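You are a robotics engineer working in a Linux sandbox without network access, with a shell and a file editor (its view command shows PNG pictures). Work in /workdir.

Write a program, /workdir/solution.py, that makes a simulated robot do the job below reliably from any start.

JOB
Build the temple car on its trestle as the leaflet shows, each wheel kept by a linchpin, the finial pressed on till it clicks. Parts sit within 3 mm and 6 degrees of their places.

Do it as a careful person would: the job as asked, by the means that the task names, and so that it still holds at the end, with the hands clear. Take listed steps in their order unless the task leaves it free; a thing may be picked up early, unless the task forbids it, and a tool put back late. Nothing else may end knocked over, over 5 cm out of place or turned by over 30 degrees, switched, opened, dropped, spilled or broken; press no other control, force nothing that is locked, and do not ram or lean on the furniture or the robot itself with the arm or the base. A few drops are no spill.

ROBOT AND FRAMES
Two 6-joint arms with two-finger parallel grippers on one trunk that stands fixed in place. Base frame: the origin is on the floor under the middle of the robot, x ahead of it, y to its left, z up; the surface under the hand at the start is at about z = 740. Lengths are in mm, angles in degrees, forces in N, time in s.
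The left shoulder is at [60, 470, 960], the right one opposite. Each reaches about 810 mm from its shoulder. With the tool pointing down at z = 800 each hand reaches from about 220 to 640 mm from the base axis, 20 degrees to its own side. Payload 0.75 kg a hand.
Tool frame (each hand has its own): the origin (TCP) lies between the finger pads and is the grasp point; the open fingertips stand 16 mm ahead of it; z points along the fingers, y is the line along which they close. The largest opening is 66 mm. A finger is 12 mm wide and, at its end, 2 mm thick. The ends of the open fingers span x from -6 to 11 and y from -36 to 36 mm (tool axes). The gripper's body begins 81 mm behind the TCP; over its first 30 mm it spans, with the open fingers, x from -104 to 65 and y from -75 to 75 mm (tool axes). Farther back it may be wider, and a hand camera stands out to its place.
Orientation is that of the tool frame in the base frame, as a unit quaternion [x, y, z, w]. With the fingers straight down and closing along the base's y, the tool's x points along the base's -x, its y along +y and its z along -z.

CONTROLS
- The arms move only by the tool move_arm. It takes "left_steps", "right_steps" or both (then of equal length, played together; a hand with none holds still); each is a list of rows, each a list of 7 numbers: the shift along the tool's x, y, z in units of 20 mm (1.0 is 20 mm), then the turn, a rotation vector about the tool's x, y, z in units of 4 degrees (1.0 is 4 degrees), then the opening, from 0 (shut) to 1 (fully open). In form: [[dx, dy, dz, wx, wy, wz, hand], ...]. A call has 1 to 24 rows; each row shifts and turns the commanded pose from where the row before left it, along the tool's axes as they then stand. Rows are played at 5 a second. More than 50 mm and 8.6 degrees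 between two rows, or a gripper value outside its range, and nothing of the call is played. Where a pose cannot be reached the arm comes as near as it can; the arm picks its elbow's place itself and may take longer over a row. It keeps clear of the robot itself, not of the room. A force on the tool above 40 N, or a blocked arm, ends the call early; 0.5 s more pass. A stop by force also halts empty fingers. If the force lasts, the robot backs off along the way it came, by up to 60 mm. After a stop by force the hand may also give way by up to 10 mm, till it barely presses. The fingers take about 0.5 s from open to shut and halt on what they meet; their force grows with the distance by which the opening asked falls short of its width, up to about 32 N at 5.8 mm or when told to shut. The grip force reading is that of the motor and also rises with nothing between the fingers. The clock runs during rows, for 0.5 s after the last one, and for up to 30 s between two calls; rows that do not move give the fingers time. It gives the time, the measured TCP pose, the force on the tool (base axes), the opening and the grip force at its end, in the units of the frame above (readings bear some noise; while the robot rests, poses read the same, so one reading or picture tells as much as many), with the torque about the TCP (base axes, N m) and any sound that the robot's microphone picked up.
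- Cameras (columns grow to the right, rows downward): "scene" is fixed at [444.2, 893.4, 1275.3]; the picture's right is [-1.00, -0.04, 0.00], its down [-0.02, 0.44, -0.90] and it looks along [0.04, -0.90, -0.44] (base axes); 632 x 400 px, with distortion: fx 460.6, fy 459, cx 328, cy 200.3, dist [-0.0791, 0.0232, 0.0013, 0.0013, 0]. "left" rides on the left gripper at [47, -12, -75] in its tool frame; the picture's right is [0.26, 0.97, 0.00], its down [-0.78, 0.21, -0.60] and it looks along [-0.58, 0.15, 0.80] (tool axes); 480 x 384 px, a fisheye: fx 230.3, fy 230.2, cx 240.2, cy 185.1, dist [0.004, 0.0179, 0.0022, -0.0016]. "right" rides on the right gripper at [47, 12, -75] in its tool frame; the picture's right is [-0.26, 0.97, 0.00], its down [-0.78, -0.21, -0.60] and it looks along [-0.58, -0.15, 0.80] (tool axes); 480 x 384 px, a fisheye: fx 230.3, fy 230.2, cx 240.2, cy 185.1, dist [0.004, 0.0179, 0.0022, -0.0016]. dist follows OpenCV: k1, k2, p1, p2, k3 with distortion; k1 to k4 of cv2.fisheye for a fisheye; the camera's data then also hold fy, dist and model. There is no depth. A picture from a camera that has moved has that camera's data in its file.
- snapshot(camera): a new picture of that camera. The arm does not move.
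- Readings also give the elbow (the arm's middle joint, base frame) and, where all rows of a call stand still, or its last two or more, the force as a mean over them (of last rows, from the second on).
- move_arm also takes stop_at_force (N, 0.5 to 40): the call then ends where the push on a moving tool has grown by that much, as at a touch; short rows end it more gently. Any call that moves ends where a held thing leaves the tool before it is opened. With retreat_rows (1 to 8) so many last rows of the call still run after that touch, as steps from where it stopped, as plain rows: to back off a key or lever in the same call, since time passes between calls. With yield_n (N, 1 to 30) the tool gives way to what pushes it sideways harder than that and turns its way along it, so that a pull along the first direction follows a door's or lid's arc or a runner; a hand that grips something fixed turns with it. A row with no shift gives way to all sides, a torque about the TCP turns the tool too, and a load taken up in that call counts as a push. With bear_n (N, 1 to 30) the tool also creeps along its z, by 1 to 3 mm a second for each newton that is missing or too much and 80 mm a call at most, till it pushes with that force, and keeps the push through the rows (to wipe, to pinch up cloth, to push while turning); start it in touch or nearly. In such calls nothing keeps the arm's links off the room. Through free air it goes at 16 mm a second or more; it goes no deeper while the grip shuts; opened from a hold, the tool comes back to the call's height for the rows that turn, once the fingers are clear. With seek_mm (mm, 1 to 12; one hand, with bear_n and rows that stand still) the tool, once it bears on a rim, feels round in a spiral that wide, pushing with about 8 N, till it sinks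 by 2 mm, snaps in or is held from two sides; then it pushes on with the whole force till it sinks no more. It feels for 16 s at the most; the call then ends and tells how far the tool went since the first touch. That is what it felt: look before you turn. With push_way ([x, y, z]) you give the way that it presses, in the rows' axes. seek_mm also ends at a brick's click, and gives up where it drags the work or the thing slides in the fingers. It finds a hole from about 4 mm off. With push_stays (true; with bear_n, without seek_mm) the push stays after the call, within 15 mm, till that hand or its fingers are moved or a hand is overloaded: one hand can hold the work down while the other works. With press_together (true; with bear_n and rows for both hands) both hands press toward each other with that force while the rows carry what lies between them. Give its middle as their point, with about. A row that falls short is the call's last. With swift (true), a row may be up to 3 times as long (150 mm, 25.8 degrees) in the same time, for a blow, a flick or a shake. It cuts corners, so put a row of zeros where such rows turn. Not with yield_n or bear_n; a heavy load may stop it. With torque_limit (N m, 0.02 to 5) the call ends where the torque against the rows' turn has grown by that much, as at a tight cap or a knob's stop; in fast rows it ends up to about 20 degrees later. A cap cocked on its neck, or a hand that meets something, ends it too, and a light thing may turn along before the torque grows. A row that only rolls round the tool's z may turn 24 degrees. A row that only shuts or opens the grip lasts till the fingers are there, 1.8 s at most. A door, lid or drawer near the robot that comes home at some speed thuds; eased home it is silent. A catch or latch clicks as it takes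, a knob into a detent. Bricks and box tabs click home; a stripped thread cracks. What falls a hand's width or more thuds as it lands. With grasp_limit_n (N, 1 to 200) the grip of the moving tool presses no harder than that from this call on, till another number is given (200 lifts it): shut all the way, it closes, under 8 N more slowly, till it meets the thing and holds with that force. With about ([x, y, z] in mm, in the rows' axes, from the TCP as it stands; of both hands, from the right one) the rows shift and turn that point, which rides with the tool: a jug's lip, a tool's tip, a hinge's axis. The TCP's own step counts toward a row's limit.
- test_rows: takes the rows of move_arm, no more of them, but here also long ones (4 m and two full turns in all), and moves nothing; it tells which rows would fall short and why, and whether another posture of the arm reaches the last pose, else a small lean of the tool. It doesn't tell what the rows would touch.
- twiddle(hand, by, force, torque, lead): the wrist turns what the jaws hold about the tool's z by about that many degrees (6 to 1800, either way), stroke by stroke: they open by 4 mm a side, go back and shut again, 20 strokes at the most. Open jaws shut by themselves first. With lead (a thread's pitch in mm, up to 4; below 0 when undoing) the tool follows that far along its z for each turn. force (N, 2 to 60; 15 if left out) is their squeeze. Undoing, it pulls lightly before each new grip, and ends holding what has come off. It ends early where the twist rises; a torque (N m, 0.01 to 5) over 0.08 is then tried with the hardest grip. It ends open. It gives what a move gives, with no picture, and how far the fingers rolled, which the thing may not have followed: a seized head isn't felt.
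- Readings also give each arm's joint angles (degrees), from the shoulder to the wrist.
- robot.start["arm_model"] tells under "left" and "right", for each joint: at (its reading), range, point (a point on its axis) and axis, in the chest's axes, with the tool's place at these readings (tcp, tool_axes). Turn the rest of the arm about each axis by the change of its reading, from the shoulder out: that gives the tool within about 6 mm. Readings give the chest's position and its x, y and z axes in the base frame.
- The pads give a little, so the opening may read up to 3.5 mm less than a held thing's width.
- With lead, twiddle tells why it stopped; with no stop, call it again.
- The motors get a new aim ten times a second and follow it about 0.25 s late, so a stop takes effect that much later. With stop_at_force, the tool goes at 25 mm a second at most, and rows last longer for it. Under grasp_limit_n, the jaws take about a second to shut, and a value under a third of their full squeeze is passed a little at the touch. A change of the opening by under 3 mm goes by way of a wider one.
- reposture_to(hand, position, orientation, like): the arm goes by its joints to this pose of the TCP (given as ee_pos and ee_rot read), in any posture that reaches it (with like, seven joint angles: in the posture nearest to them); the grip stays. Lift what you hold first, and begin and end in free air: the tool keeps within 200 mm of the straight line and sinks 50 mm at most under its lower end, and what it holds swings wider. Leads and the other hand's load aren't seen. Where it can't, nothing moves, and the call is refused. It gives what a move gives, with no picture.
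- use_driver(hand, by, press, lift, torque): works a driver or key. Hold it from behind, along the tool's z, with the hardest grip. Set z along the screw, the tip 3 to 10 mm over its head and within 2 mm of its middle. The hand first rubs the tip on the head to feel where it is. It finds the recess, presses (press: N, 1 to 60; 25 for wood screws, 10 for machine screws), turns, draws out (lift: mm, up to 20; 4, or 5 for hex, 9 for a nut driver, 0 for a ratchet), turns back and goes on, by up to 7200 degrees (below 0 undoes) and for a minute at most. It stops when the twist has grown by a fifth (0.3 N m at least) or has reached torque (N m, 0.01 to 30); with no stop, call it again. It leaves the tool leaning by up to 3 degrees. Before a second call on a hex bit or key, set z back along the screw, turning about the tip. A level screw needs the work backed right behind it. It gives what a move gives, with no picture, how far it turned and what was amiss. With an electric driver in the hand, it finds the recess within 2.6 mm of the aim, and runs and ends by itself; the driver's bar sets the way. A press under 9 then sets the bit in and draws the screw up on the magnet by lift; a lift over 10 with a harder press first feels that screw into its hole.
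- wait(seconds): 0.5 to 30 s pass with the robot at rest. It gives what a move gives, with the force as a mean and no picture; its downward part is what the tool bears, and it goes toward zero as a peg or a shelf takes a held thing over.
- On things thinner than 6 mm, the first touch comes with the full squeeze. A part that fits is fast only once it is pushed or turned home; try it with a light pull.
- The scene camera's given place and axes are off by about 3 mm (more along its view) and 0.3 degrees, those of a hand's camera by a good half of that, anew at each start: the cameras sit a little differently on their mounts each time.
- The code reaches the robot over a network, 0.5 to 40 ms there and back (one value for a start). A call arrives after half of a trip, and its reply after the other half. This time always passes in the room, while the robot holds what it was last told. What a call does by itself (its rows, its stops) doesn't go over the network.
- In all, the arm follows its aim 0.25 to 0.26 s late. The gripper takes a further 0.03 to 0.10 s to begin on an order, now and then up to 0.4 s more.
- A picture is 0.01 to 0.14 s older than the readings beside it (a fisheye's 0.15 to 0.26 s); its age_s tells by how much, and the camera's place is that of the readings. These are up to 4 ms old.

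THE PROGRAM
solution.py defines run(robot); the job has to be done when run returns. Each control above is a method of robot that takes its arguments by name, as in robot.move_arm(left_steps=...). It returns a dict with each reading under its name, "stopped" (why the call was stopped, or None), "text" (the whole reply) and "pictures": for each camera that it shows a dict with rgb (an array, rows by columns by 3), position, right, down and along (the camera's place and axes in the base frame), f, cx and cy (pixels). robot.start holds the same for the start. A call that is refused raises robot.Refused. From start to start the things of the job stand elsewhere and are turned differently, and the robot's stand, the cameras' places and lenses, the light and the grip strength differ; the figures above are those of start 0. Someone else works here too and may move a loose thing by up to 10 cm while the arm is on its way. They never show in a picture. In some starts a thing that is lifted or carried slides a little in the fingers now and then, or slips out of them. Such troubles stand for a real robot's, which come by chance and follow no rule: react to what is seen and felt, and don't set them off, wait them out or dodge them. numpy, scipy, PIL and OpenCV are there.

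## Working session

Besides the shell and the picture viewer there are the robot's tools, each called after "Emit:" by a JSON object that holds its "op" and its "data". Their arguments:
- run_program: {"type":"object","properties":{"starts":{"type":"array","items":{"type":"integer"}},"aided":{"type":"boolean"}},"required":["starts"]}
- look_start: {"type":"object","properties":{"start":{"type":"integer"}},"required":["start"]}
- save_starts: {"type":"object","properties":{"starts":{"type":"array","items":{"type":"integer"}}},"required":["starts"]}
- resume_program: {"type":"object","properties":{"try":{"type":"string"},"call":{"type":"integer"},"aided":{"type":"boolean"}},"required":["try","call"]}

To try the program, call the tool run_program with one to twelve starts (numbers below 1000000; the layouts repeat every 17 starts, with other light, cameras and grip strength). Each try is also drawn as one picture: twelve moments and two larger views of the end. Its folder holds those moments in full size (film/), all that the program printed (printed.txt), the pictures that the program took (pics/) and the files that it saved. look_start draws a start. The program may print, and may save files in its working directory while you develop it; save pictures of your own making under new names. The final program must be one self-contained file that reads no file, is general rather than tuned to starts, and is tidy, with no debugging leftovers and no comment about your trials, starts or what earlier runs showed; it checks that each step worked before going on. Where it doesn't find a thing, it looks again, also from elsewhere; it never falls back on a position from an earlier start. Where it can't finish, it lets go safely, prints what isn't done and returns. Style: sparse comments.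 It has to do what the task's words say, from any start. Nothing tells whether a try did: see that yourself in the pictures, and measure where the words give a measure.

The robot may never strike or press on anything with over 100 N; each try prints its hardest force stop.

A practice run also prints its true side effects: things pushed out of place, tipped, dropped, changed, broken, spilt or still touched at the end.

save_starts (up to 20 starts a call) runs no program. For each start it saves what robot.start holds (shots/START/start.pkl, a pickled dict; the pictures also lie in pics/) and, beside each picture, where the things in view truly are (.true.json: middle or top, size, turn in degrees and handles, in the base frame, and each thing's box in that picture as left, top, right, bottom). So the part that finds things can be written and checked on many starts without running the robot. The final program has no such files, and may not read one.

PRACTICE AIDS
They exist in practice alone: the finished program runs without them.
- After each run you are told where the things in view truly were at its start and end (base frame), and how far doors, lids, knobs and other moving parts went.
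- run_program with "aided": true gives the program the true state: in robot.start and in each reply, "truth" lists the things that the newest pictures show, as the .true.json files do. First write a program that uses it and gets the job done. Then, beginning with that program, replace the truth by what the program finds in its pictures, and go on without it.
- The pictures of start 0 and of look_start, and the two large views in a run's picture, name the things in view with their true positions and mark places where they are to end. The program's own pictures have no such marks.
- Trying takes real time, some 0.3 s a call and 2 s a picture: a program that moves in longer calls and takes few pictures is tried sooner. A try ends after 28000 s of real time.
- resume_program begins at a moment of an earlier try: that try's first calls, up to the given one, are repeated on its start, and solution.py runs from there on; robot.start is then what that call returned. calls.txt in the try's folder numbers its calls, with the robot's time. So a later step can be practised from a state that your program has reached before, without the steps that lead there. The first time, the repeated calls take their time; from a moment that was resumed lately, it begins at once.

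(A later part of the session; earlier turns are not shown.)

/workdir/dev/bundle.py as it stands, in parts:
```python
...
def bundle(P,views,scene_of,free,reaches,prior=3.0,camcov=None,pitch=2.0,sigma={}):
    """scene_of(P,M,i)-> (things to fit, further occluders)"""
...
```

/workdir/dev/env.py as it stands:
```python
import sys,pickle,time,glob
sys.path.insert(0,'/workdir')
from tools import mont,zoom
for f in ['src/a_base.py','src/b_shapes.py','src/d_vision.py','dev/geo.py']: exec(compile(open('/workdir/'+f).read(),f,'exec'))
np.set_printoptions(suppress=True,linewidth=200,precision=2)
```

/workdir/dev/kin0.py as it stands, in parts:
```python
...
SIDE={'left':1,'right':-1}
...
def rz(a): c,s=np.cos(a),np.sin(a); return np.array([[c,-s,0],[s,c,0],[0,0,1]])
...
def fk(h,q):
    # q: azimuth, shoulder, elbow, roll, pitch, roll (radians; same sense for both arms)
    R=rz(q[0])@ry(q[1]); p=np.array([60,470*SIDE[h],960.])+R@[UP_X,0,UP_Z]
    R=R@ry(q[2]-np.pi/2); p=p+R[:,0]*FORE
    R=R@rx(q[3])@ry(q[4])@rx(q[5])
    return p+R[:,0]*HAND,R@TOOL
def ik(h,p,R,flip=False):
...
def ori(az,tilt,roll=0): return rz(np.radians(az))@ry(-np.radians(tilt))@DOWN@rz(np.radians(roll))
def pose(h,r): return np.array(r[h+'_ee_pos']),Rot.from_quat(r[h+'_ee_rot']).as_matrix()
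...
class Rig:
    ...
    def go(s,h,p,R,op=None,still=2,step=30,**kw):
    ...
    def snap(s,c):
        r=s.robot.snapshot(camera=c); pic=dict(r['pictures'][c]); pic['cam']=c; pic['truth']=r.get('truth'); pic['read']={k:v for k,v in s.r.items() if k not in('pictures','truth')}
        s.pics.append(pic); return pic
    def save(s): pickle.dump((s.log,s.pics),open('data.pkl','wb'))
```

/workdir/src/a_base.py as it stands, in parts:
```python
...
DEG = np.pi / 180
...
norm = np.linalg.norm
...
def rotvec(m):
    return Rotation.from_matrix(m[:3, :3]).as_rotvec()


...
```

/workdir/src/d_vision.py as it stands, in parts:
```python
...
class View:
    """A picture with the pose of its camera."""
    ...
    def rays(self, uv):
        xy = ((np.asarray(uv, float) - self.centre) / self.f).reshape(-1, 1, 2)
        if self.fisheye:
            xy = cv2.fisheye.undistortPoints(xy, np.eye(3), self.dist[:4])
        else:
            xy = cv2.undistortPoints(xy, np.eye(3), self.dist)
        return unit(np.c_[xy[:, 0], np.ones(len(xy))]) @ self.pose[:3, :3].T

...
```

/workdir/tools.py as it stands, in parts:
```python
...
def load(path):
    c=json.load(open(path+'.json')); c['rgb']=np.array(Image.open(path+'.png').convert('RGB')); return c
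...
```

View /workdir/tmp/a.png

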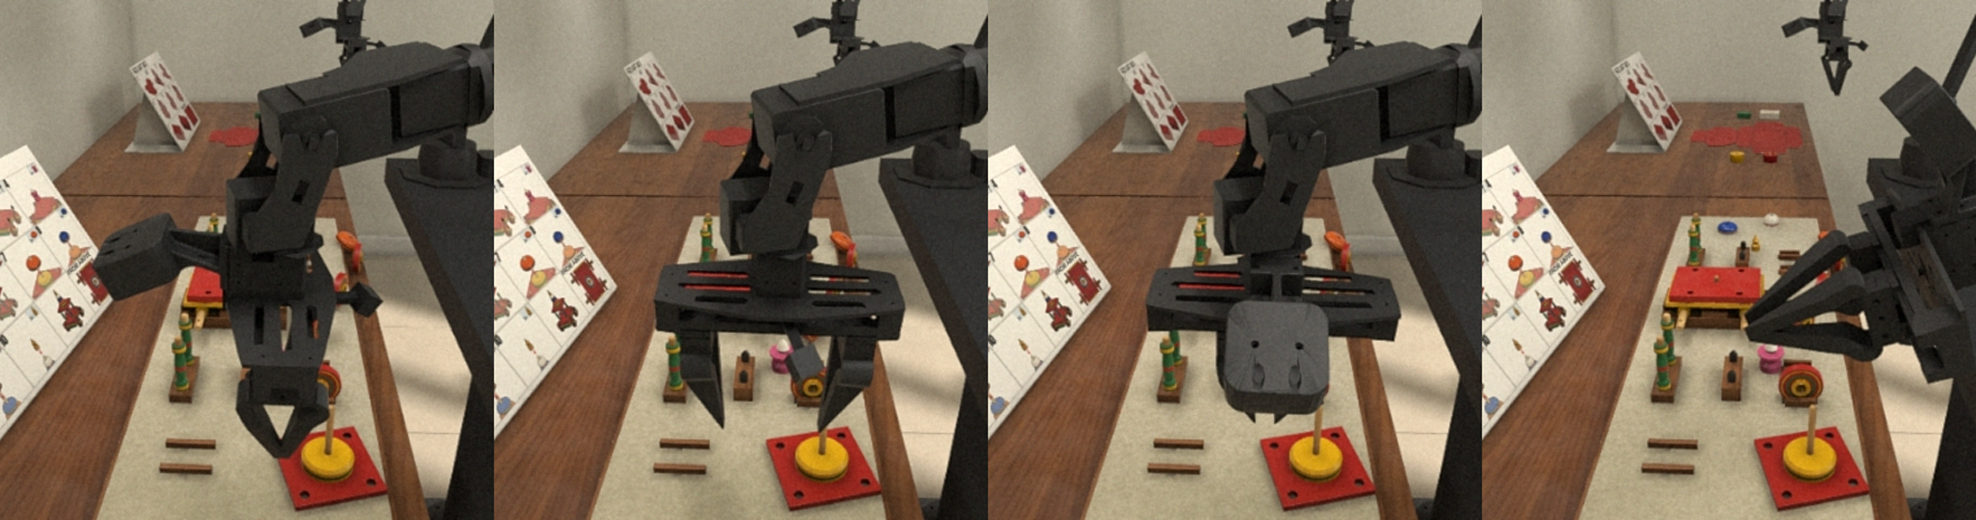

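```bash
cd /workdir; cat > tmp/c2.py <<'EOF'
exec(open('dev/env.py').read()); exec(open('dev/kin0.py').read())
log,pics=pickle.load(open('runs/005_start0/data.pkl','rb'))
for k,(h,p,R,r) in enumerate(log[2:66]):
    pm,Rm=pose(h,r)
    if 14<k<32 or k>44: print(k,pm-p,rotvec(Rm@R.T)/DEG,r['left_joint angles'],r['left_force'],r['right_ee_pos'],r['right_joint angles'][4:])
log,pics=pickle.load(open('runs/004_start0/data.pkl','rb'))
for h in SIDE:
    A=[];b=[]
    for p in pics:
        if p['cam']!=h: continue
        pm,Rm=pose(h,p['read']); A.append(np.c_[Rm,np.eye(3)]); b.append(p['position']-pm)
    A=np.vstack(A);b=np.concatenate(b);x=np.linalg.lstsq(A,b)[0];print(x,np.std(A@x-b))
for s in range(8):
    d=pickle.load(open(f'shots/{s}/start.pkl','rb'))
    print([ (pose(h,d)[1].T@(d['pictures'][h]['position']-d[h+'_ee_pos'])).round(1) for h in SIDE],[(pose(h,d)[1].T@(d['pictures'][h]['along'])*100).round(1) for h in SIDE],d['pictures']['left']['cx'],d['pictures']['left']['dist']*100)
EOF
python3 tmp/c2.py
```

```text
15 [ -1.21  -1.68 -13.1 ] [ 0.48  1.22 -0.13] [36.4, 24.4, 0.0, 94.7, -0.2, 37.3, -2.5] [4.7, -5.0, -2.7] [300.1, -400.0, 1047.3] [0.8, 87.9, 15.7]
16 [ -0.62  -1.36 -11.95] [0.33 1.18 0.03] [36.3, 24.1, 0.0, 94.8, -0.2, 37.3, -2.6] [6.1, -6.2, -1.8] [300.1, -400.0, 1047.3] [0.8, 87.9, 15.7]
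17 [ -0.72  -1.65 -12.79] [0.28 1.35 0.07] [36.2, 24.1, 0.0, 94.8, -0.2, 37.4, -2.7] [4.6, -4.3, -2.7] [300.1, -400.0, 1047.3] [0.8, 87.9, 15.7]
18 [ -0.63  -1.93 -11.54] [ 0.51  1.04 -0.15] [36.2, 23.8, 0.0, 94.9, -0.3, 37.5, -3.1] [7.5, -4.9, -1.5] [300.0, -400.0, 1047.4] [0.8, 87.9, 15.7]
19 [ -0.63  -1.82 -11.98] [ 0.48  1.2  -0.21] [36.1, 23.7, 0.0, 94.9, -0.3, 37.7, -3.2] [5.1, -4.5, -3.1] [300.0, -400.1, 1047.4] [0.8, 87.9, 15.7]
20 [ -0.13  -1.8  -11.52] [ 0.36  1.16 -0.15] [36.0, 23.6, 0.0, 94.9, -0.3, 37.7, -3.4] [5.4, -5.0, -2.4] [300.0, -400.1, 1047.4] [0.8, 87.9, 15.7]
21 [ -1.12  -2.19 -10.86] [ 0.27  1.22 -0.1 ] [36.0, 23.3, 0.0, 95.1, -0.3, 37.9, -3.4] [6.2, -4.5, -2.5] [300.0, -400.1, 1047.5] [0.8, 87.9, 15.7]
22 [ -0.52  -1.78 -11.1 ] [ 0.64  0.98 -0.31] [36.0, 23.1, 0.0, 95.1, -0.9, 38.0, -3.4] [6.5, -4.0, -2.6] [300.0, -400.1, 1047.5] [0.8, 87.9, 15.7]
23 [ -0.61  -2.57 -11.04] [ 0.55  1.04 -0.26] [36.0, 23.0, 0.0, 95.1, -0.9, 38.1, -3.4] [7.1, -4.8, -2.8] [300.0, -400.1, 1047.5] [0.8, 87.9, 15.7]
24 [ -1.2   -2.76 -11.08] [ 0.47  1.1  -0.21] [36.0, 22.8, 0.0, 95.3, -0.9, 38.1, -3.4] [6.7, -4.7, -3.0] [299.9, -399.8, 1047.7] [0.8, 87.9, 15.7]
25 [ -0.68  -2.06 -11.51] [0.44 1.14 0.07] [35.8, 22.7, 0.0, 95.4, -0.9, 38.2, -3.4] [6.7, -4.7, -3.3] [299.9, -399.8, 1047.7] [0.8, 87.9, 15.7]
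26 [ -1.07  -1.95 -11.34] [ 0.5   1.15 -0.06] [35.8, 22.4, 0.0, 95.6, -1.1, 38.2, -3.5] [6.9, -4.6, -2.1] [299.9, -399.8, 1047.8] [0.8, 87.9, 15.7]
27 [ -0.87  -1.05 -11.44] [ 0.73  1.04 -0.16] [35.8, 22.4, 0.0, 95.6, -1.4, 38.2, -3.4] [6.6, -4.5, -3.1] [299.9, -399.8, 1047.8] [0.8, 87.9, 15.7]
28 [ -0.97  -0.95 -11.44] [ 0.73  1.04 -0.16] [35.8, 22.4, 0.0, 95.6, -1.4, 38.3, -3.4] [6.1, -4.1, -2.6] [299.9, -399.8, 1047.8] [0.8, 87.9, 15.7]
29 [ -1.07  -0.85 -11.44] [ 0.73  1.04 -0.16] [35.8, 22.4, 0.0, 95.7, -1.4, 38.3, -3.4] [5.6, -4.1, -2.7] [299.9, -399.8, 1047.9] [0.8, 87.9, 15.7]
30 [ -1.18   0.14 -10.51] [ 0.79  0.9  -0.16] [35.8, 22.4, 0.0, 95.7, -1.5, 38.3, -3.4] [3.4, -3.5, -2.8] [299.9, -399.8, 1047.9] [0.8, 87.9, 15.7]
31 [-2.2  -0.46 -9.48] [ 0.48  1.21 -0.11] [35.8, 22.3, 0.0, 95.7, -0.8, 38.3, -3.6] [5.5, -3.7, -1.0] [299.8, -399.8, 1047.9] [0.8, 87.9, 15.7]
45 [-0.73  1.41  2.86] [-0.17  0.18 -0.08] [36.4, 23.1, 0.0, 94.8, 0.4, 37.3, -2.7] [-4.8, 4.0, -0.2] [299.6, -400.2, 1048.1] [0.8, 87.9, 15.7]
46 [-1.01  1.49  2.02] [-0.03  0.22 -0.24] [36.4, 23.3, 0.0, 94.7, 0.4, 37.2, -2.7] [-4.6, 3.2, 1.3] [299.6, -400.2, 1048.1] [0.8, 87.9, 15.7]
47 [-0.69  1.36  2.18] [-0.05  0.2  -0.31] [36.5, 23.4, 0.0, 94.7, 0.4, 37.0, -2.6] [-3.8, 3.8, 1.5] [299.6, -400.2, 1048.1] [0.8, 87.9, 15.7]
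48 [-0.76  1.63  2.24] [ 0.03  0.13 -0.37] [36.6, 23.5, 0.0, 94.7, 0.4, 36.9, -2.5] [-3.6, 4.2, 0.9] [299.6, -400.2, 1048.2] [0.8, 87.9, 15.7]
49 [-1.43  1.6   2.6 ] [ 0.09  0.08 -0.31] [36.7, 23.6, 0.0, 94.6, 0.4, 36.9, -2.3] [-5.1, 4.0, 0.7] [299.5, -400.2, 1048.2] [0.8, 87.9, 15.7]
50 [-1.3   0.97  3.36] [-0.03 -0.01 -0.02] [36.8, 23.8, 0.0, 94.4, 0.4, 36.9, -1.9] [-5.5, 4.6, 0.2] [299.5, -400.2, 1048.2] [0.8, 87.9, 15.7]
51 [-0.86  1.04  2.83] [-0.04  0.08 -0.  ] [36.9, 24.1, 0.0, 94.2, 0.4, 36.9, -1.8] [-5.5, 5.5, 0.8] [299.5, -400.2, 1048.2] [0.8, 87.9, 15.7]
52 [-0.73  1.71  3.49] [0.19 0.11 0.  ] [36.9, 24.1, 0.0, 94.2, 0.4, 36.9, -1.8] [-4.6, 3.7, 0.3] [299.5, -400.2, 1048.3] [0.8, 87.9, 15.7]
53 [-1.59  1.57  2.06] [ 0.21  0.19 -0.08] [37.0, 24.4, 0.0, 94.1, 0.5, 36.9, -1.6] [-5.0, 4.3, -0.3] [299.5, -400.2, 1048.3] [0.8, 87.9, 15.7]
54 [-1.34  1.54  2.23] [ 0.29  0.13 -0.13] [37.1, 24.5, 0.0, 94.1, 0.5, 36.7, -1.6] [-4.3, 3.6, 1.3] [299.5, -400.2, 1048.3] [0.8, 87.9, 15.7]
55 [-1.7  0.8  2. ] [ 0.26  0.1  -0.21] [37.3, 24.7, 0.0, 94.1, 0.5, 36.5, -1.4] [-3.9, 3.9, 1.6] [299.5, -400.2, 1048.4] [0.8, 87.9, 15.7]
56 [-1.95  1.26  0.87] [ 0.35  0.04 -0.26] [37.3, 24.9, 0.0, 94.0, 0.4, 36.4, -1.3] [-4.8, 5.1, 0.1] [299.5, -400.2, 1048.4] [0.8, 87.9, 15.7]
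57 [-0.3   0.32  2.84] [-0.2  -0.16  0.04] [37.3, 25.0, 0.0, 94.0, 0.8, 35.8, -1.1] [-2.9, 1.5, 2.7] [299.5, -400.2, 1048.4] [0.8, 87.8, 15.7]
58 [-1.05  0.48  2.32] [-0.19 -0.09 -0.04] [37.3, 25.2, 0.0, 94.0, 1.2, 35.8, -1.4] [-4.1, 3.7, 1.9] [299.5, -400.2, 1048.4] [0.8, 87.8, 15.7]
59 [-0.9   1.24  2.99] [-0.07 -0.04 -0.11] [37.3, 25.2, 0.0, 93.9, 1.2, 35.8, -1.4] [-5.8, 4.2, 0.2] [299.5, -400.2, 1048.5] [0.8, 87.8, 15.7]
60 [-0.9   1.14  2.79] [-0.07 -0.04 -0.11] [37.3, 25.2, 0.0, 93.9, 1.2, 35.8, -1.4] [-5.1, 3.7, 0.5] [299.5, -400.2, 1048.5] [0.8, 87.8, 15.7]
61 [-0.8   0.94  2.69] [-0.04 -0.05 -0.21] [37.3, 25.3, 0.0, 93.9, 1.2, 35.8, -1.4] [-5.2, 3.8, 0.2] [299.4, -400.2, 1048.5] [0.8, 87.8, 15.7]
62 [-0.7   0.84  2.79] [-0.19 -0.12 -0.23] [37.3, 25.3, 0.0, 93.8, 1.2, 35.8, -1.4] [-4.6, 3.5, 0.6] [299.4, -400.2, 1048.5] [0.8, 87.8, 15.7]
63 [-1.06 -2.86 -5.37] [0.02 0.59 0.02] [37.2, 25.3, 0.0, 93.8, 0.5, 36.5, -1.3] [1.3, -1.9, -1.0] [299.4, -400.2, 1048.5] [0.8, 87.8, 15.7]
[ 47.06 -12.49 -75.2   -0.46   0.92   0.48] 0.15104154864471797
[ 47.09  12.53 -75.14  -0.41  -1.     0.83] 0.1389037158054461
[array([ 47.4, -11.7, -75.7]), array([ 47.4,  11.5, -76. ])] [array([-57.7,  15.1,  80.3]), array([-57.7, -15.4,  80.2])] 240.2 [ 0.4   1.79  0.22 -0.16]
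[array([ 46.2, -12. , -75.8]), array([ 48.4,  12.7, -76. ])] [array([-57.6,  15.4,  80.3]), array([-57.8, -15.1,  80.2])] 240.2 [ 0.4   1.79  0.22 -0.16]
[array([ 47.7, -13. , -75.4]), array([ 45.9,  12.1, -76.2])] [array([-57.7,  15.2,  80.2]), array([-57.6, -15.4,  80.3])] 240.2 [ 0.4   1.79  0.22 -0.16]
[array([ 47.5, -13.6, -75.7]), array([ 46.5,  12.8, -76.1])] [array([-57.7,  15.4,  80.2]), array([-57.7, -15.2,  80.2])] 240.2 [ 0.4   1.79  0.22 -0.16]
[array([ 47.8, -12.7, -75.4]), array([ 46.3,  12. , -76. ])] [array([-57.8,  15.1,  80.2]), array([-57.6, -15.4,  80.3])] 240.2 [ 0.4   1.79  0.22 -0.16]
[array([ 47.4, -13.6, -75.4]), array([ 46.3,  12.6, -76.1])] [array([-57.8,  15.5,  80.1]), array([-57.8, -15.1,  80.2])] 240.2 [ 0.4   1.79  0.22 -0.16]
[array([ 47.2, -13.3, -75.6]), array([ 46.6,  13.2, -75.9])] [array([-57.5,  15.1,  80.4]), array([-57.7, -15.5,  80.2])] 240.2 [ 0.4   1.79  0.22 -0.16]
[array([ 46.6, -11.6, -75.6]), array([ 48.1,  12.3, -75.7])] [array([-57.7,  15.3,  80.3]), array([-57.7, -15.4,  80.2])] 240.2 [ 0.4   1.79  0.22 -0.16]
```

```bash
cd /workdir; cat > dev/exp3.py <<'EOF'
def run(robot):
    g=Rig(robot); t0=time.time(); np.set_printoptions(suppress=True,precision=2,linewidth=200)
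    h='left'
    g.go(h,[480,200,920],ori(-33,25))
    g.go(h,[480,200,880],ori(-33,25))
    q0=ik(h,*g.cmd[h]); S=np.array([-1,1,1,-1,1,-1])
    def path(qs,tag):
        rows=[];p0,R0=g.cmd[h]
        for q in qs:
            p,R=fk(h,q); rows.append(list(R0.T@(p-p0)/20)+list(np.degrees(Rot.from_matrix(R0.T@R).as_rotvec())/4)+[1]); p0,R0=p,R
        r=robot.move_arm(left_steps=rows); g.cmd[h]=(p0,R0)
        qm=np.delete(r['left_joint angles'],2)*S
        print(tag,r['clock'],np.degrees(q-q0),qm-np.degrees(q0).round(1),pose(h,r)[0]-fk(h,q0)[0])
    q=q0.copy(); path([q],'0')
    for i in range(10): q=q+np.radians([.05,0,0,0,0,0]); path([q],'waist')
    for i in range(12): q=q+np.radians([0,0,0,0,0,.15]); path([q],'roll')
    for i in range(8):
        qs=[q+np.radians([0,0,0,.2,0,0])*(k+1)/4 for k in range(4)]; q=qs[-1]; path(qs+[q]*2,'fore')
    for i in range(8): q=q+np.radians([0,.02,0,0,0,0]); path([q],'sh')
    A=np.radians([.4,1.6,.7,.7,.7,.7])
    for i in range(5): path([q+A*(1-k//2/10)*(-1)**(k//2) for k in range(20)]+[q]*2,'dither')
    for i in range(3): path([q]*10,'still')
    print(time.time()-t0); print(' '*3000)
EOF
cat dev/kin0.py dev/exp3.py > solution.py
```

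```text
(no output)
```

Emit:
{"op": "run_program", "data": {"starts": [0], "aided": true}}

```text
start 0: the program ran to its end; ended at 73 s after 49 calls; force stops 0; side effects: none; picture: runs/006_start0/film.png
truly, at the start (base frame, mm): red wheel middle [379.0, 114.0, 786.0], turned 145.0 degrees; black linchpin middle [479.0, 208.0, 779.0], turned -90.0 degrees; red wheel middle [389.0, 263.0, 786.0], turned -90.0 degrees; black linchpin middle [479.0, 253.0, 779.0], turned -90.0 degrees; red wheel middle [342.0, 9.0, 786.0], turned 158.0 degrees; black linchpin middle [479.0, -112.0, 779.0], turned -90.0 degrees; red wheel middle [294.0, -151.0, 768.0], turned 167.0 degrees; black linchpin middle [479.0, -157.0, 779.0], turned -90.0 degrees; green pillar middle [569.0, 203.0, 806.0], turned -90.0 degrees; green pillar middle [569.0, 258.0, 806.0], turned -90.0 degrees; green pillar middle [569.0, -107.0, 806.0], turned -90.0 degrees; green pillar middle [569.0, -162.0, 806.0], turned -90.0 degrees; lotus seat middle [427.0, 190.0, 782.0], turned 53.0 degrees; car roof middle [384.0, 381.0, 803.0], turned -75.0 degrees; orange dome middle [302.0, -247.0, 761.0], turned 121.0 degrees; blue dome middle [518.0, -296.0, 766.0], turned -27.0 degrees
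truly, at the end (base frame, mm): red wheel middle [379.0, 114.0, 786.0], turned 145.0 degrees; black linchpin middle [479.0, 208.0, 779.0], turned -90.0 degrees; red wheel middle [389.0, 263.0, 786.0], turned -90.0 degrees; black linchpin middle [479.0, 253.0, 779.0], turned -90.0 degrees; red wheel middle [342.0, 9.0, 786.0], turned 158.0 degrees; black linchpin middle [479.0, -112.0, 779.0], turned -90.0 degrees; red wheel middle [294.0, -151.0, 768.0], turned 167.0 degrees; black linchpin middle [479.0, -157.0, 779.0], turned -90.0 degrees; green pillar middle [569.0, 203.0, 806.0], turned -90.0 degrees; green pillar middle [569.0, 258.0, 806.0], turned -90.0 degrees; green pillar middle [569.0, -107.0, 806.0], turned -90.0 degrees; green pillar middle [569.0, -162.0, 806.0], turned -90.0 degrees; lotus seat middle [427.0, 190.0, 782.0], turned 53.0 degrees; car roof middle [384.0, 381.0, 803.0], turned -75.0 degrees; orange dome middle [302.0, -247.0, 761.0], turned 121.0 degrees; blue dome middle [518.0, -296.0, 766.0], turned -27.0 degrees
```

```bash
cd /workdir; sed 's/  */ /g' runs/006_start0/printed.txt
```

```text
0 4.5 [0. 0. 0. 0. 0. 0.] [ 0. -0.6 -0.3 -0.4 0.7 -0.1] [ 0.3 -1. 6.2]
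waist 5.2 [0.05 0. 0. 0. 0. 0. ] [ 0. -0.5 -0.3 -0.4 0.7 -0.1] [ 0.3 -0.8 5.5]
waist 6.0 [0.1 0. 0. 0. 0. 0. ] [ 0. -0.5 -0.3 -0.4 0.7 -0.1] [ 0.3 -0.8 5.3]
waist 6.7 [0.15 0. 0. 0. 0. 0. ] [ 0.1 -0.4 -0.3 -0.4 0.7 0. ] [ 0.1 -0.6 4.7]
waist 7.5 [0.2 0. 0. 0. 0. 0. ] [ 0.1 -0.4 -0.3 -0.4 0.7 0. ] [ 0.1 -0.6 4.5]
waist 8.2 [0.25 0. 0. 0. 0. 0. ] [ 0.3 -0.3 -0.3 -0.6 0.7 0.3] [0.8 0.8 3.7]
waist 9.0 [0.3 0. 0. 0. 0. 0. ] [ 0.3 -0.3 -0.3 -0.6 0.7 0.3] [0.9 0.8 3.7]
waist 9.7 [0.35 0. 0. 0. 0. 0. ] [ 0.3 -0.3 -0.3 -0.6 0.7 0.3] [0.9 0.8 3.6]
waist 10.5 [0.4 0. 0. 0. 0. 0. ] [ 0.3 -0.3 -0.3 -0.6 0.7 0.3] [0.9 0.9 3.5]
waist 11.2 [0.45 0. 0. 0. 0. 0. ] [ 0.4 -0.2 -0.3 -0.7 0.6 0.6] [1.4 1.7 3.4]
waist 12.0 [0.5 0. 0. 0. 0. 0. ] [ 0.4 -0.2 -0.3 -0.7 0.6 0.6] [1.4 1.7 3.2]
roll 12.7 [0.5 0. 0. 0. 0. 0.15] [ 0.4 -0.2 -0.3 -0.7 0.6 0.6] [1.4 1.8 3.1]
roll 13.5 [0.5 0. 0. 0. 0. 0.3] [ 0.4 -0.2 -0.2 -0.5 0.4 0.6] [2. 1.5 3.4]
roll 14.2 [0.5 0. 0. 0. 0. 0.45] [ 0.4 -0.2 -0.2 -0.5 0.3 0.6] [2. 1.6 3.2]
roll 15.0 [0.5 0. 0. 0. 0. 0.6] [ 0.4 -0.2 -0.2 -0.5 0.3 0.6] [2. 1.6 3.1]
roll 15.7 [0.5 0. 0. 0. 0. 0.75] [ 0.4 -0.2 -0.2 -0.5 0.2 1. ] [2.1 1.5 3. ]
roll 16.5 [0.5 0. 0. 0. 0. 0.9] [ 0.5 -0.2 0. -0.7 0.1 1.3] [1.9 2. 2.3]
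roll 17.2 [0.5 0. 0. 0. 0. 1.05] [ 0.5 -0.2 0. -0.7 0.1 1.3] [1.8 2.1 2.2]
roll 18.0 [0.5 0. 0. 0. 0. 1.2] [ 0.5 -0.2 0. -0.7 0.1 1.3] [1.7 2.2 2. ]
roll 18.8 [0.5 0. 0. 0. 0. 1.35] [ 0.5 -0.2 0. -0.2 0.1 1.3] [2. 2.8 1.9]
roll 19.6 [0.5 0. 0. 0. 0. 1.5] [ 0.5 -0.2 0. -0.3 0.2 1.3] [1.5 2.9 1.6]
roll 20.3 [0.5 0. 0. 0. 0. 1.65] [ 0.5 -0.2 0. -0.3 0.2 1.8] [1.5 2.8 1.6]
roll 21.1 [0.5 0. 0. 0. 0. 1.8] [ 0.5 -0.2 0. -0.3 0.2 1.8] [1.5 2.8 1.6]
fore 22.8 [0.5 0. 0. 0.2 0. 1.8] [ 0.5 -0.1 0. -0.3 0.2 1.8] [1.5 2.8 1.5]
fore 24.6 [0.5 0. 0. 0.4 0. 1.8] [ 0.5 -0.1 0. -0.1 0.2 2.1] [1.8 3.1 1.4]
fore 26.3 [0.5 0. 0. 0.6 0. 1.8] [ 0.5 -0.1 0. 0.1 0.2 2. ] [2. 3.6 1.5]
fore 28.1 [0.5 0. 0. 0.8 0. 1.8] [ 0.5 -0.1 0. 0.2 0.2 2. ] [2.1 3.8 1.3]
fore 29.8 [0.5 0. 0. 1. 0. 1.8] [ 0.5 -0.1 0. 0.4 0.2 2. ] [2.2 4.1 1.1]
fore 31.6 [0.5 0. 0. 1.2 0. 1.8] [ 0.5 -0.1 0. 0.8 0.2 1.9] [2.8 4.6 0.9]
fore 33.3 [0.5 0. 0. 1.4 0. 1.8] [ 0.5 -0.1 0. 1. 0.2 1.9] [3.1 4.9 0.9]
fore 35.1 [0.5 0. 0. 1.6 0. 1.8] [0.5 0. 0. 1.3 0.2 1.8] [3.5 5.6 0.9]
sh 35.8 [0.5 0.02 0. 1.6 0. 1.8 ] [0.5 0. 0. 1.3 0.2 1.8] [3.4 5.6 0.9]
sh 36.6 [0.5 0.04 0. 1.6 0. 1.8 ] [0.5 0. 0. 1.3 0.2 1.8] [3.4 5.6 0.8]
sh 37.3 [0.5 0.06 0. 1.6 0. 1.8 ] [0.5 0. 0. 1.3 0.2 1.8] [3.3 5.6 0.7]
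sh 38.1 [0.5 0.08 0. 1.6 0. 1.8 ] [0.4 0. 0. 1.3 0.2 1.8] [3.3 5.6 0.7]
sh 38.8 [0.5 0.1 0. 1.6 0. 1.8] [0.4 0. 0. 1.3 0.2 1.8] [3.3 5.6 0.6]
sh 39.6 [0.5 0.12 0. 1.6 0. 1.8 ] [0.4 0. 0. 1.3 0.2 1.8] [3.3 5.6 0.6]
sh 40.3 [0.5 0.14 0. 1.6 0. 1.8 ] [0.4 0. 0. 1.3 0.2 1.8] [3.3 5.6 0.6]
sh 41.1 [0.5 0.16 0. 1.6 0. 1.8 ] [0.4 0. 0. 1.3 0.1 1.8] [3.3 5.6 0.5]
dither 46.0 [0.5 0.16 0. 1.6 0. 1.8 ] [ 0.4 0.8 -0.1 1.7 0.3 1.5] [ 2.1 5.8 -6.5]
dither 51.0 [0.5 0.16 0. 1.6 0. 1.8 ] [ 0.4 0.7 -0.2 1.3 0.1 1.7] [ 3.4 5. -4.8]
dither 55.9 [0.5 0.16 0. 1.6 0. 1.8 ] [0.4 0.7 0. 1.6 0.2 1.5] [ 2.7 6.4 -5.6]
dither 60.9 [0.5 0.16 0. 1.6 0. 1.8 ] [ 0.4 0.8 -0.3 1.5 0.5 1.6] [ 2.3 5.6 -5.4]
dither 65.8 [0.5 0.16 0. 1.6 0. 1.8 ] [ 0.3 0.8 -0.1 1.8 0. 1.3] [ 3.1 5.1 -5.5]
still 68.4 [0.5 0.16 0. 1.6 0. 1.8 ] [ 0.3 0.8 -0.1 1.8 0. 1.3] [ 2.9 5. -5.5]
still 70.9 [0.5 0.16 0. 1.6 0. 1.8 ] [ 0.3 0.7 0. 1.8 -0.1 1.3] [ 2.8 5. -5.5]
still 73.5 [0.5 0.16 0. 1.6 0. 1.8 ] [ 0.3 0.7 0. 1.8 -0.1 1.3] [ 2.7 4.9 -5.5]
65.83804726600647
 
```

```bash
cd /workdir; cat > dev/exp4.py <<'EOF'
def run(robot):
    g=Rig(robot); t0=time.time(); np.set_printoptions(suppress=True,precision=1,linewidth=200)
    h='left'; R=ori(-33,25); S=np.array([-1,1,1,-1,1,-1])
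    g.go(h,[480,200,940],R); g.go(h,[480,200,910],R)
    A=rz(np.radians(-33))
    for step,n,calls in((.5,1,10),(.1,5,10),(.25,4,6),(1,4,6)):
        E=[]
        for i in range(calls):
            r=g.go(h,g.cmd[h][0]-[0,0,step*n],R,still=0,step=step*1.001); E.append((pose(h,r)[0]-g.cmd[h][0])@A)
        print(step,n); print(np.array(E).T)
    print(t0%10000,time.time()-t0); g.save(); print(' '*3000)
EOF
cat dev/kin0.py dev/exp4.py > solution.py
```

```text
(no output)
```

Emit:
{"op": "run_program", "data": {"starts": [1,2,3], "aided": true}}

```text
start 1: the program ran to its end; ended at 42 s after 34 calls; force stops 0; side effects: none; picture: runs/007_start1/film.png
truly, at the start (base frame, mm): red wheel middle [392.0, 126.0, 786.0], turned -83.0 degrees; black linchpin middle [479.0, 208.0, 779.0], turned -90.0 degrees; red wheel middle [404.0, 294.0, 786.0], turned -104.0 degrees; black linchpin middle [479.0, 253.0, 779.0], turned -90.0 degrees; red wheel middle [436.0, -108.0, 786.0], turned 171.0 degrees; black linchpin middle [479.0, -112.0, 779.0], turned -90.0 degrees; red wheel middle [331.0, -131.0, 786.0], turned -157.0 degrees; black linchpin middle [479.0, -157.0, 779.0], turned -90.0 degrees; green pillar middle [569.0, 203.0, 806.0], turned -90.0 degrees; green pillar middle [569.0, 258.0, 806.0], turned -90.0 degrees; green pillar middle [569.0, -107.0, 806.0], turned -90.0 degrees; green pillar middle [569.0, -162.0, 806.0], turned -90.0 degrees; lotus seat middle [659.0, 252.0, 757.0], turned -88.0 degrees; car roof middle [442.0, 402.0, 803.0], turned 104.0 degrees; orange dome middle [664.0, -241.0, 749.0], turned 97.0 degrees; blue dome middle [566.0, -326.0, 766.0], turned 146.0 degrees
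truly, at the end (base frame, mm): red wheel middle [392.0, 126.0, 786.0], turned -83.0 degrees; black linchpin middle [479.0, 208.0, 779.0], turned -90.0 degrees; red wheel middle [404.0, 294.0, 786.0], turned -104.0 degrees; black linchpin middle [479.0, 253.0, 779.0], turned -90.0 degrees; red wheel middle [436.0, -108.0, 786.0], turned 171.0 degrees; black linchpin middle [479.0, -112.0, 779.0], turned -90.0 degrees; red wheel middle [331.0, -131.0, 786.0], turned -157.0 degrees; black linchpin middle [479.0, -157.0, 779.0], turned -90.0 degrees; green pillar middle [569.0, 203.0, 806.0], turned -90.0 degrees; green pillar middle [569.0, 258.0, 806.0], turned -90.0 degrees; green pillar middle [569.0, -107.0, 806.0], turned -90.0 degrees; green pillar middle [569.0, -162.0, 806.0], turned -90.0 degrees; lotus seat middle [659.0, 252.0, 757.0], turned -88.0 degrees; car roof middle [442.0, 402.0, 803.0], turned 104.0 degrees; orange dome middle [664.0, -241.0, 749.0], turned 97.0 degrees; blue dome middle [566.0, -326.0, 766.0], turned 146.0 degrees

start 2: the program ran to its end; ended at 43 s after 34 calls; force stops 0; side effects: none; picture: runs/007_start2/film.png
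truly, at the start (base frame, mm): red wheel middle [321.0, 248.0, 786.0], turned -173.0 degrees; black linchpin middle [479.0, 308.0, 779.0], turned -90.0 degrees; red wheel middle [361.0, 407.0, 786.0], turned 7.0 degrees; black linchpin middle [479.0, 353.0, 779.0], turned -90.0 degrees; red wheel middle [349.0, 42.0, 786.0], turned -18.0 degrees; black linchpin middle [479.0, -12.0, 779.0], turned -90.0 degrees; red wheel middle [357.0, -59.0, 787.0], turned 154.0 degrees; black linchpin middle [479.0, -57.0, 779.0], turned -90.0 degrees; green pillar middle [569.0, 303.0, 806.0], turned -90.0 degrees; green pillar middle [569.0, 358.0, 806.0], turned -90.0 degrees; green pillar middle [569.0, -7.0, 806.0], turned -90.0 degrees; green pillar middle [569.0, -62.0, 806.0], turned -90.0 degrees; lotus seat middle [356.0, 320.0, 782.0], turned 75.0 degrees; car roof middle [544.0, 473.0, 812.0], turned -90.0 degrees; orange dome middle [596.0, -246.0, 767.0], turned 144.0 degrees; blue dome middle [417.0, 31.0, 766.0], turned 60.0 degrees
truly, at the end (base frame, mm): red wheel middle [321.0, 248.0, 786.0], turned -173.0 degrees; black linchpin middle [479.0, 308.0, 779.0], turned -90.0 degrees; red wheel middle [361.0, 407.0, 786.0], turned 7.0 degrees; black linchpin middle [479.0, 353.0, 779.0], turned -90.0 degrees; red wheel middle [349.0, 42.0, 786.0], turned -18.0 degrees; black linchpin middle [479.0, -12.0, 779.0], turned -90.0 degrees; red wheel middle [357.0, -59.0, 787.0], turned 154.0 degrees; black linchpin middle [479.0, -57.0, 779.0], turned -90.0 degrees; green pillar middle [569.0, 303.0, 806.0], turned -90.0 degrees; green pillar middle [569.0, 358.0, 806.0], turned -90.0 degrees; green pillar middle [569.0, -7.0, 806.0], turned -90.0 degrees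; green pillar middle [569.0, -62.0, 806.0], turned -90.0 degrees; lotus seat middle [356.0, 320.0, 782.0], turned 75.0 degrees; car roof middle [544.0, 473.0, 812.0], turned -90.0 degrees; orange dome middle [596.0, -246.0, 767.0], turned 144.0 degrees; blue dome middle [417.0, 31.0, 766.0], turned 60.0 degrees

start 3: the program ran to its end; ended at 43 s after 34 calls; force stops 0; side effects: none; picture: runs/007_start3/film.png
truly, at the start (base frame, mm): red wheel middle [329.0, 194.0, 786.0], turned -116.0 degrees; black linchpin middle [479.0, 208.0, 779.0], turned -90.0 degrees; red wheel middle [349.0, 320.0, 786.0], turned -42.0 degrees; black linchpin middle [479.0, 253.0, 779.0], turned -90.0 degrees; red wheel middle [389.0, -76.0, 786.0], turned -110.0 degrees; black linchpin middle [479.0, -112.0, 779.0], turned -90.0 degrees; red wheel middle [321.0, -167.0, 786.0], turned 76.0 degrees; black linchpin middle [479.0, -157.0, 779.0], turned -90.0 degrees; green pillar middle [569.0, 203.0, 806.0], turned -90.0 degrees; green pillar middle [569.0, 258.0, 806.0], turned -90.0 degrees; green pillar middle [569.0, -107.0, 806.0], turned -90.0 degrees; green pillar middle [569.0, -162.0, 806.0], turned -90.0 degrees; lotus seat middle [360.0, 127.0, 782.0], turned -99.0 degrees; car roof middle [544.0, 373.0, 812.0], turned -90.0 degrees; orange dome middle [625.0, -216.0, 767.0], turned 9.0 degrees; blue dome middle [374.0, -2.0, 766.0], turned -37.0 degrees
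truly, at the end (base frame, mm): red wheel middle [329.0, 194.0, 786.0], turned -116.0 degrees; black linchpin middle [479.0, 208.0, 779.0], turned -90.0 degrees; red wheel middle [349.0, 320.0, 786.0], turned -42.0 degrees; black linchpin middle [479.0, 253.0, 779.0], turned -90.0 degrees; red wheel middle [389.0, -76.0, 786.0], turned -110.0 degrees; black linchpin middle [479.0, -112.0, 779.0], turned -90.0 degrees; red wheel middle [321.0, -167.0, 786.0], turned 76.0 degrees; black linchpin middle [479.0, -157.0, 779.0], turned -90.0 degrees; green pillar middle [569.0, 203.0, 806.0], turned -90.0 degrees; green pillar middle [569.0, 258.0, 806.0], turned -90.0 degrees; green pillar middle [569.0, -107.0, 806.0], turned -90.0 degrees; green pillar middle [569.0, -162.0, 806.0], turned -90.0 degrees; lotus seat middle [360.0, 127.0, 782.0], turned -99.0 degrees; car roof middle [544.0, 373.0, 812.0], turned -90.0 degrees; orange dome middle [625.0, -216.0, 767.0], turned 9.0 degrees; blue dome middle [374.0, -2.0, 766.0], turned -37.0 degrees
```

```bash
cd /workdir; for d in runs/00[789]*; do echo $d; sed 's/  */ /g' $d/printed.txt; done
```

```text
runs/007_start1
0.5 1
[[-0.1 -0.2 -0.1 0.4 0.3 0.4 0.4 0.6 0.6 0.9]
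 [-0.8 -0.7 -0.7 -0.7 -0.8 -0.9 -0.9 -0.8 -0.7 -0.7]
 [ 5.8 4.9 5.3 5.4 5.4 5.4 5.8 4.9 5.3 5.8]]
0.1 5
[[ 1.2 1.1 1.3 1.2 1. 1.2 1.3 1.5 1.7 2.1]
 [-0.9 -1. -0.7 -0.8 -1. -1. -1.1 -1. -0.9 -0.9]
 [ 5.1 5.3 5.4 5.5 4.6 5. 3.9 4.3 4.2 4.7]]
0.25 4
[[ 2.3 2.8 2.8 3.1 3. 3.3]
 [-0.9 -0.8 -0.9 -0.9 -0.9 -0.8]
 [ 4.9 5.9 5.9 6.5 7.4 7.7]]
1 4
[[ 4.7 4.6 5.5 4.2 4.8 4.3]
 [-0.9 -0.9 -0.8 -1.2 -1. -1. ]
 [ 8.1 8.3 8.3 7.5 8.5 8.7]]
6741.610721111298 35.94911789894104
 
runs/007_start2
0.5 1
[[ 1.3 1.4 1.5 1.3 1.5 1.5 1.3 1.7 1.6 1.5]
 [-1.3 -1.2 -1.2 -1.2 -1. -1. -0.9 -1. -1. -0.6]
 [ 4.8 5.2 4.9 5.1 4.6 4.9 5.2 5.2 4.9 4.3]]
0.1 5
[[ 1.3 1.4 1.2 1.2 1.6 1.5 1.5 1.7 1.8 2.1]
 [-0.6 -0.4 -0.7 -0.6 -0.4 -0.3 -0.3 -0.3 -0.2 -0.1]
 [ 4.4 4.4 3.3 3.6 3.5 3.7 3.7 2.9 2.9 3. ]]
0.25 4
[[ 2.3 2.8 2.9 2.9 3.4 3.6]
 [-0.3 -0.3 -0.1 -0.1 -0.1 -0.3]
 [ 3.1 4.1 3.8 4.6 5.5 5.7]]
1 4
[[ 3.7 4.5 4.4 4. 4.5 4.5]
 [-0.1 -0.1 0. 0. -0.2 0.3]
 [ 6.6 6.7 6.7 6.7 6.3 6.6]]
6745.354196071625 36.11133003234863
 
runs/007_start3
0.5 1
[[ 1.5 1.7 1.6 1.5 1.4 1.2 1.4 1.3 1.4 1.5]
 [-0.3 -0.3 -0.4 -0.5 -0.5 -0.5 -0.4 -0.5 -0.7 -0.5]
 [ 5.5 5.5 5.8 6.1 6. 6.2 6.1 6.4 6.5 6.3]]
0.1 5
[[ 1.3 1.3 1.3 1.3 1.9 1.8 1.9 1.9 1.7 1.9]
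 [-0.8 -0.8 -0.5 -0.7 -0.5 -0.6 -0.7 -0.8 -1. -1. ]
 [ 4.6 4.8 4.9 4. 4.7 4.8 4.3 4.4 4. 4.4]]
0.25 4
[[ 2.3 2.5 3.3 3.3 3.6 3.6]
 [-0.9 -1. -0.8 -0.7 -0.9 -0.9]
 [ 4.6 5.4 6.5 5.8 5.7 6.4]]
1 4
[[ 3.8 4.6 4.6 4.4 4. 4.8]
 [-0.9 -0.9 -0.8 -1.1 -0.9 -0.9]
 [ 6.8 6.8 6.5 7.7 6.5 8.5]]
6742.322614192963 36.12393879890442
 
```

```bash
cd /workdir
cat > dev/exp5.py <<'EOF'
def run(robot):
    g=Rig(robot); t0=time.time()
    h='left'; c=np.array([444,893,1275.]); 
    g.go(h,[440,560,1050],ori(0,0))
    p=np.array([520,640,1180.]); v=np.array([0,p[1]-c[1],p[2]-c[2]]); a=np.degrees(np.arctan2(-v[2],-v[1]))
    for r,op in((a,1),(a-90,1),(a-90,.15)):
        g.go(h,p,ori(0,90,r),op=op,still=3); g.snap('scene'); g.snap('left')
    g.go(h,[300,450,1100],ori(0,20),op=1)
    h='right'
    g.go(h,[560,-200,980],ori(25,20))
    for p,R in(([640,-130,930],ori(30,35,160)),([670,-110,900],ori(30,42,160)),([690,-100,870],ori(30,48,165))):
        if g.go(h,p,R,still=3): g.snap(h)
    g.save(); print(' '*3000)
EOF
cat dev/kin0.py dev/exp5.py > solution.py; cat > tmp/tri.py <<'EOF'
exec(open('dev/env.py').read())
S=[pickle.load(open(f'shots/{s}/start.pkl','rb')) for s in range(17)]
off={2:(0,100),4:(50,0),5:(0,-100),6:(0,-100),7:(0,50),8:(50,-50),9:(0,-100),16:(0,50)}
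def tri(obs,rel=False):
    A=np.zeros((3,3));b=np.zeros(3);L=[]
    for s,u,v in obs:
        V=View(S[s]['pictures']['scene']); d=V.rays([(u%632,v%400)])[0]; o=V.pose[:3,3]-(np.r_[off.get(s,(0,0)),0]+[514,48,758] if rel else 0)
        M=np.eye(3)-np.outer(d,d);A+=M;b+=M@o;L.append((M,o))
    x=np.linalg.solve(A,b); return x.round(),np.array([norm(M@(x-o)) for M,o in L]).round(1)
print('platform far',tri([(0,427,122),(12,453,118),(3,447,555),(4,1122,570),(5,1680,566)]))
print('platform left',tri([(6,163,136),(13,823,170),(16,869,545),(11,1449,548),(10,950,755)]))
print('leaf TL',tri([(1,684,151),(2,1269,176),(3,102,569),(9,22,539),(6,411,68),(12,30,183),(11,1701,495),(16,1074,490)],1))
print('leaf TR',tri([(0,151,111),(1,831,122),(2,1451,125),(3,207,534),(4,789,535),(5,1443,528),(6,549,95),(11,1818,526),(16,1194,521)],1))
print('leaf BL',tri([(0,126,343),(1,767,309),(2,1361,325),(3,169,696),(4,721,739),(5,1346,746),(9,92,719),(12,138,325)],1))
print('leaf BR',tri([(0,224,222),(6,496,214),(11,1741,653),(16,1127,635),(12,245,213)],1))
print('table near left',tri([(13,852,186),(11,1486,571),(16,901,561),(8,1479,200)],1))
EOF
python3 tmp/tri.py
```

```text
platform far (array([ 234., -229.,  938.]), array([15.3, 17.8, 20.3, 54.5, 56.8]))
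platform left (array([179., 586., 830.]), array([18.9,  6.6,  1.3, 25.5,  7.4]))
leaf TL (array([355., 360., 258.]), array([69.4, 48.3, 24.6, 35.2, 37.4, 16.3, 24.7, 68.4]))
leaf TR (array([ 382., -107.,  247.]), array([25.3, 21.4, 31.8, 18.7, 39.2, 42.6, 26.2, 23.5, 35. ]))
leaf BL (array([281., 320., -50.]), array([37.4, 94.1, 35.4, 20.7, 23.3, 32.4, 52.5, 13.9]))
leaf BR (array([ 245., -117.,  -16.]), array([20.1, 34.3, 14.8, 37.6, 45.3]))
table near left (array([-244.,  553.,    0.]), array([11.4,  4.6, 13.8,  5.3]))
```

Emit:
{"op": "run_program", "data": {"starts": [0], "aided": true}}

```text
start 0: the program ran to its end; ended at 30 s after 19 calls; force stops 0; side effects: none; picture: runs/008_start0/film.png
truly, at the start (base frame, mm): red wheel middle [379.0, 114.0, 786.0], turned 145.0 degrees; black linchpin middle [479.0, 208.0, 779.0], turned -90.0 degrees; red wheel middle [389.0, 263.0, 786.0], turned -90.0 degrees; black linchpin middle [479.0, 253.0, 779.0], turned -90.0 degrees; red wheel middle [342.0, 9.0, 786.0], turned 158.0 degrees; black linchpin middle [479.0, -112.0, 779.0], turned -90.0 degrees; red wheel middle [294.0, -151.0, 768.0], turned 167.0 degrees; black linchpin middle [479.0, -157.0, 779.0], turned -90.0 degrees; green pillar middle [569.0, 203.0, 806.0], turned -90.0 degrees; green pillar middle [569.0, 258.0, 806.0], turned -90.0 degrees; green pillar middle [569.0, -107.0, 806.0], turned -90.0 degrees; green pillar middle [569.0, -162.0, 806.0], turned -90.0 degrees; lotus seat middle [427.0, 190.0, 782.0], turned 53.0 degrees; car roof middle [384.0, 381.0, 803.0], turned -75.0 degrees; orange dome middle [302.0, -247.0, 761.0], turned 121.0 degrees; blue dome middle [518.0, -296.0, 766.0], turned -27.0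 degrees
truly, at the end (base frame, mm): red wheel middle [379.0, 114.0, 786.0], turned 145.0 degrees; black linchpin middle [479.0, 208.0, 779.0], turned -90.0 degrees; red wheel middle [389.0, 263.0, 786.0], turned -90.0 degrees; black linchpin middle [479.0, 253.0, 779.0], turned -90.0 degrees; red wheel middle [342.0, 9.0, 786.0], turned 158.0 degrees; black linchpin middle [479.0, -112.0, 779.0], turned -90.0 degrees; red wheel middle [294.0, -151.0, 768.0], turned 167.0 degrees; black linchpin middle [479.0, -157.0, 779.0], turned -90.0 degrees; green pillar middle [569.0, 203.0, 806.0], turned -90.0 degrees; green pillar middle [569.0, 258.0, 806.0], turned -90.0 degrees; green pillar middle [569.0, -107.0, 806.0], turned -90.0 degrees; green pillar middle [569.0, -162.0, 806.0], turned -90.0 degrees; lotus seat middle [427.0, 190.0, 782.0], turned 53.0 degrees; car roof middle [384.0, 381.0, 803.0], turned -75.0 degrees; orange dome middle [302.0, -247.0, 761.0], turned 121.0 degrees; blue dome middle [518.0, -296.0, 766.0], turned -27.0 degrees
```

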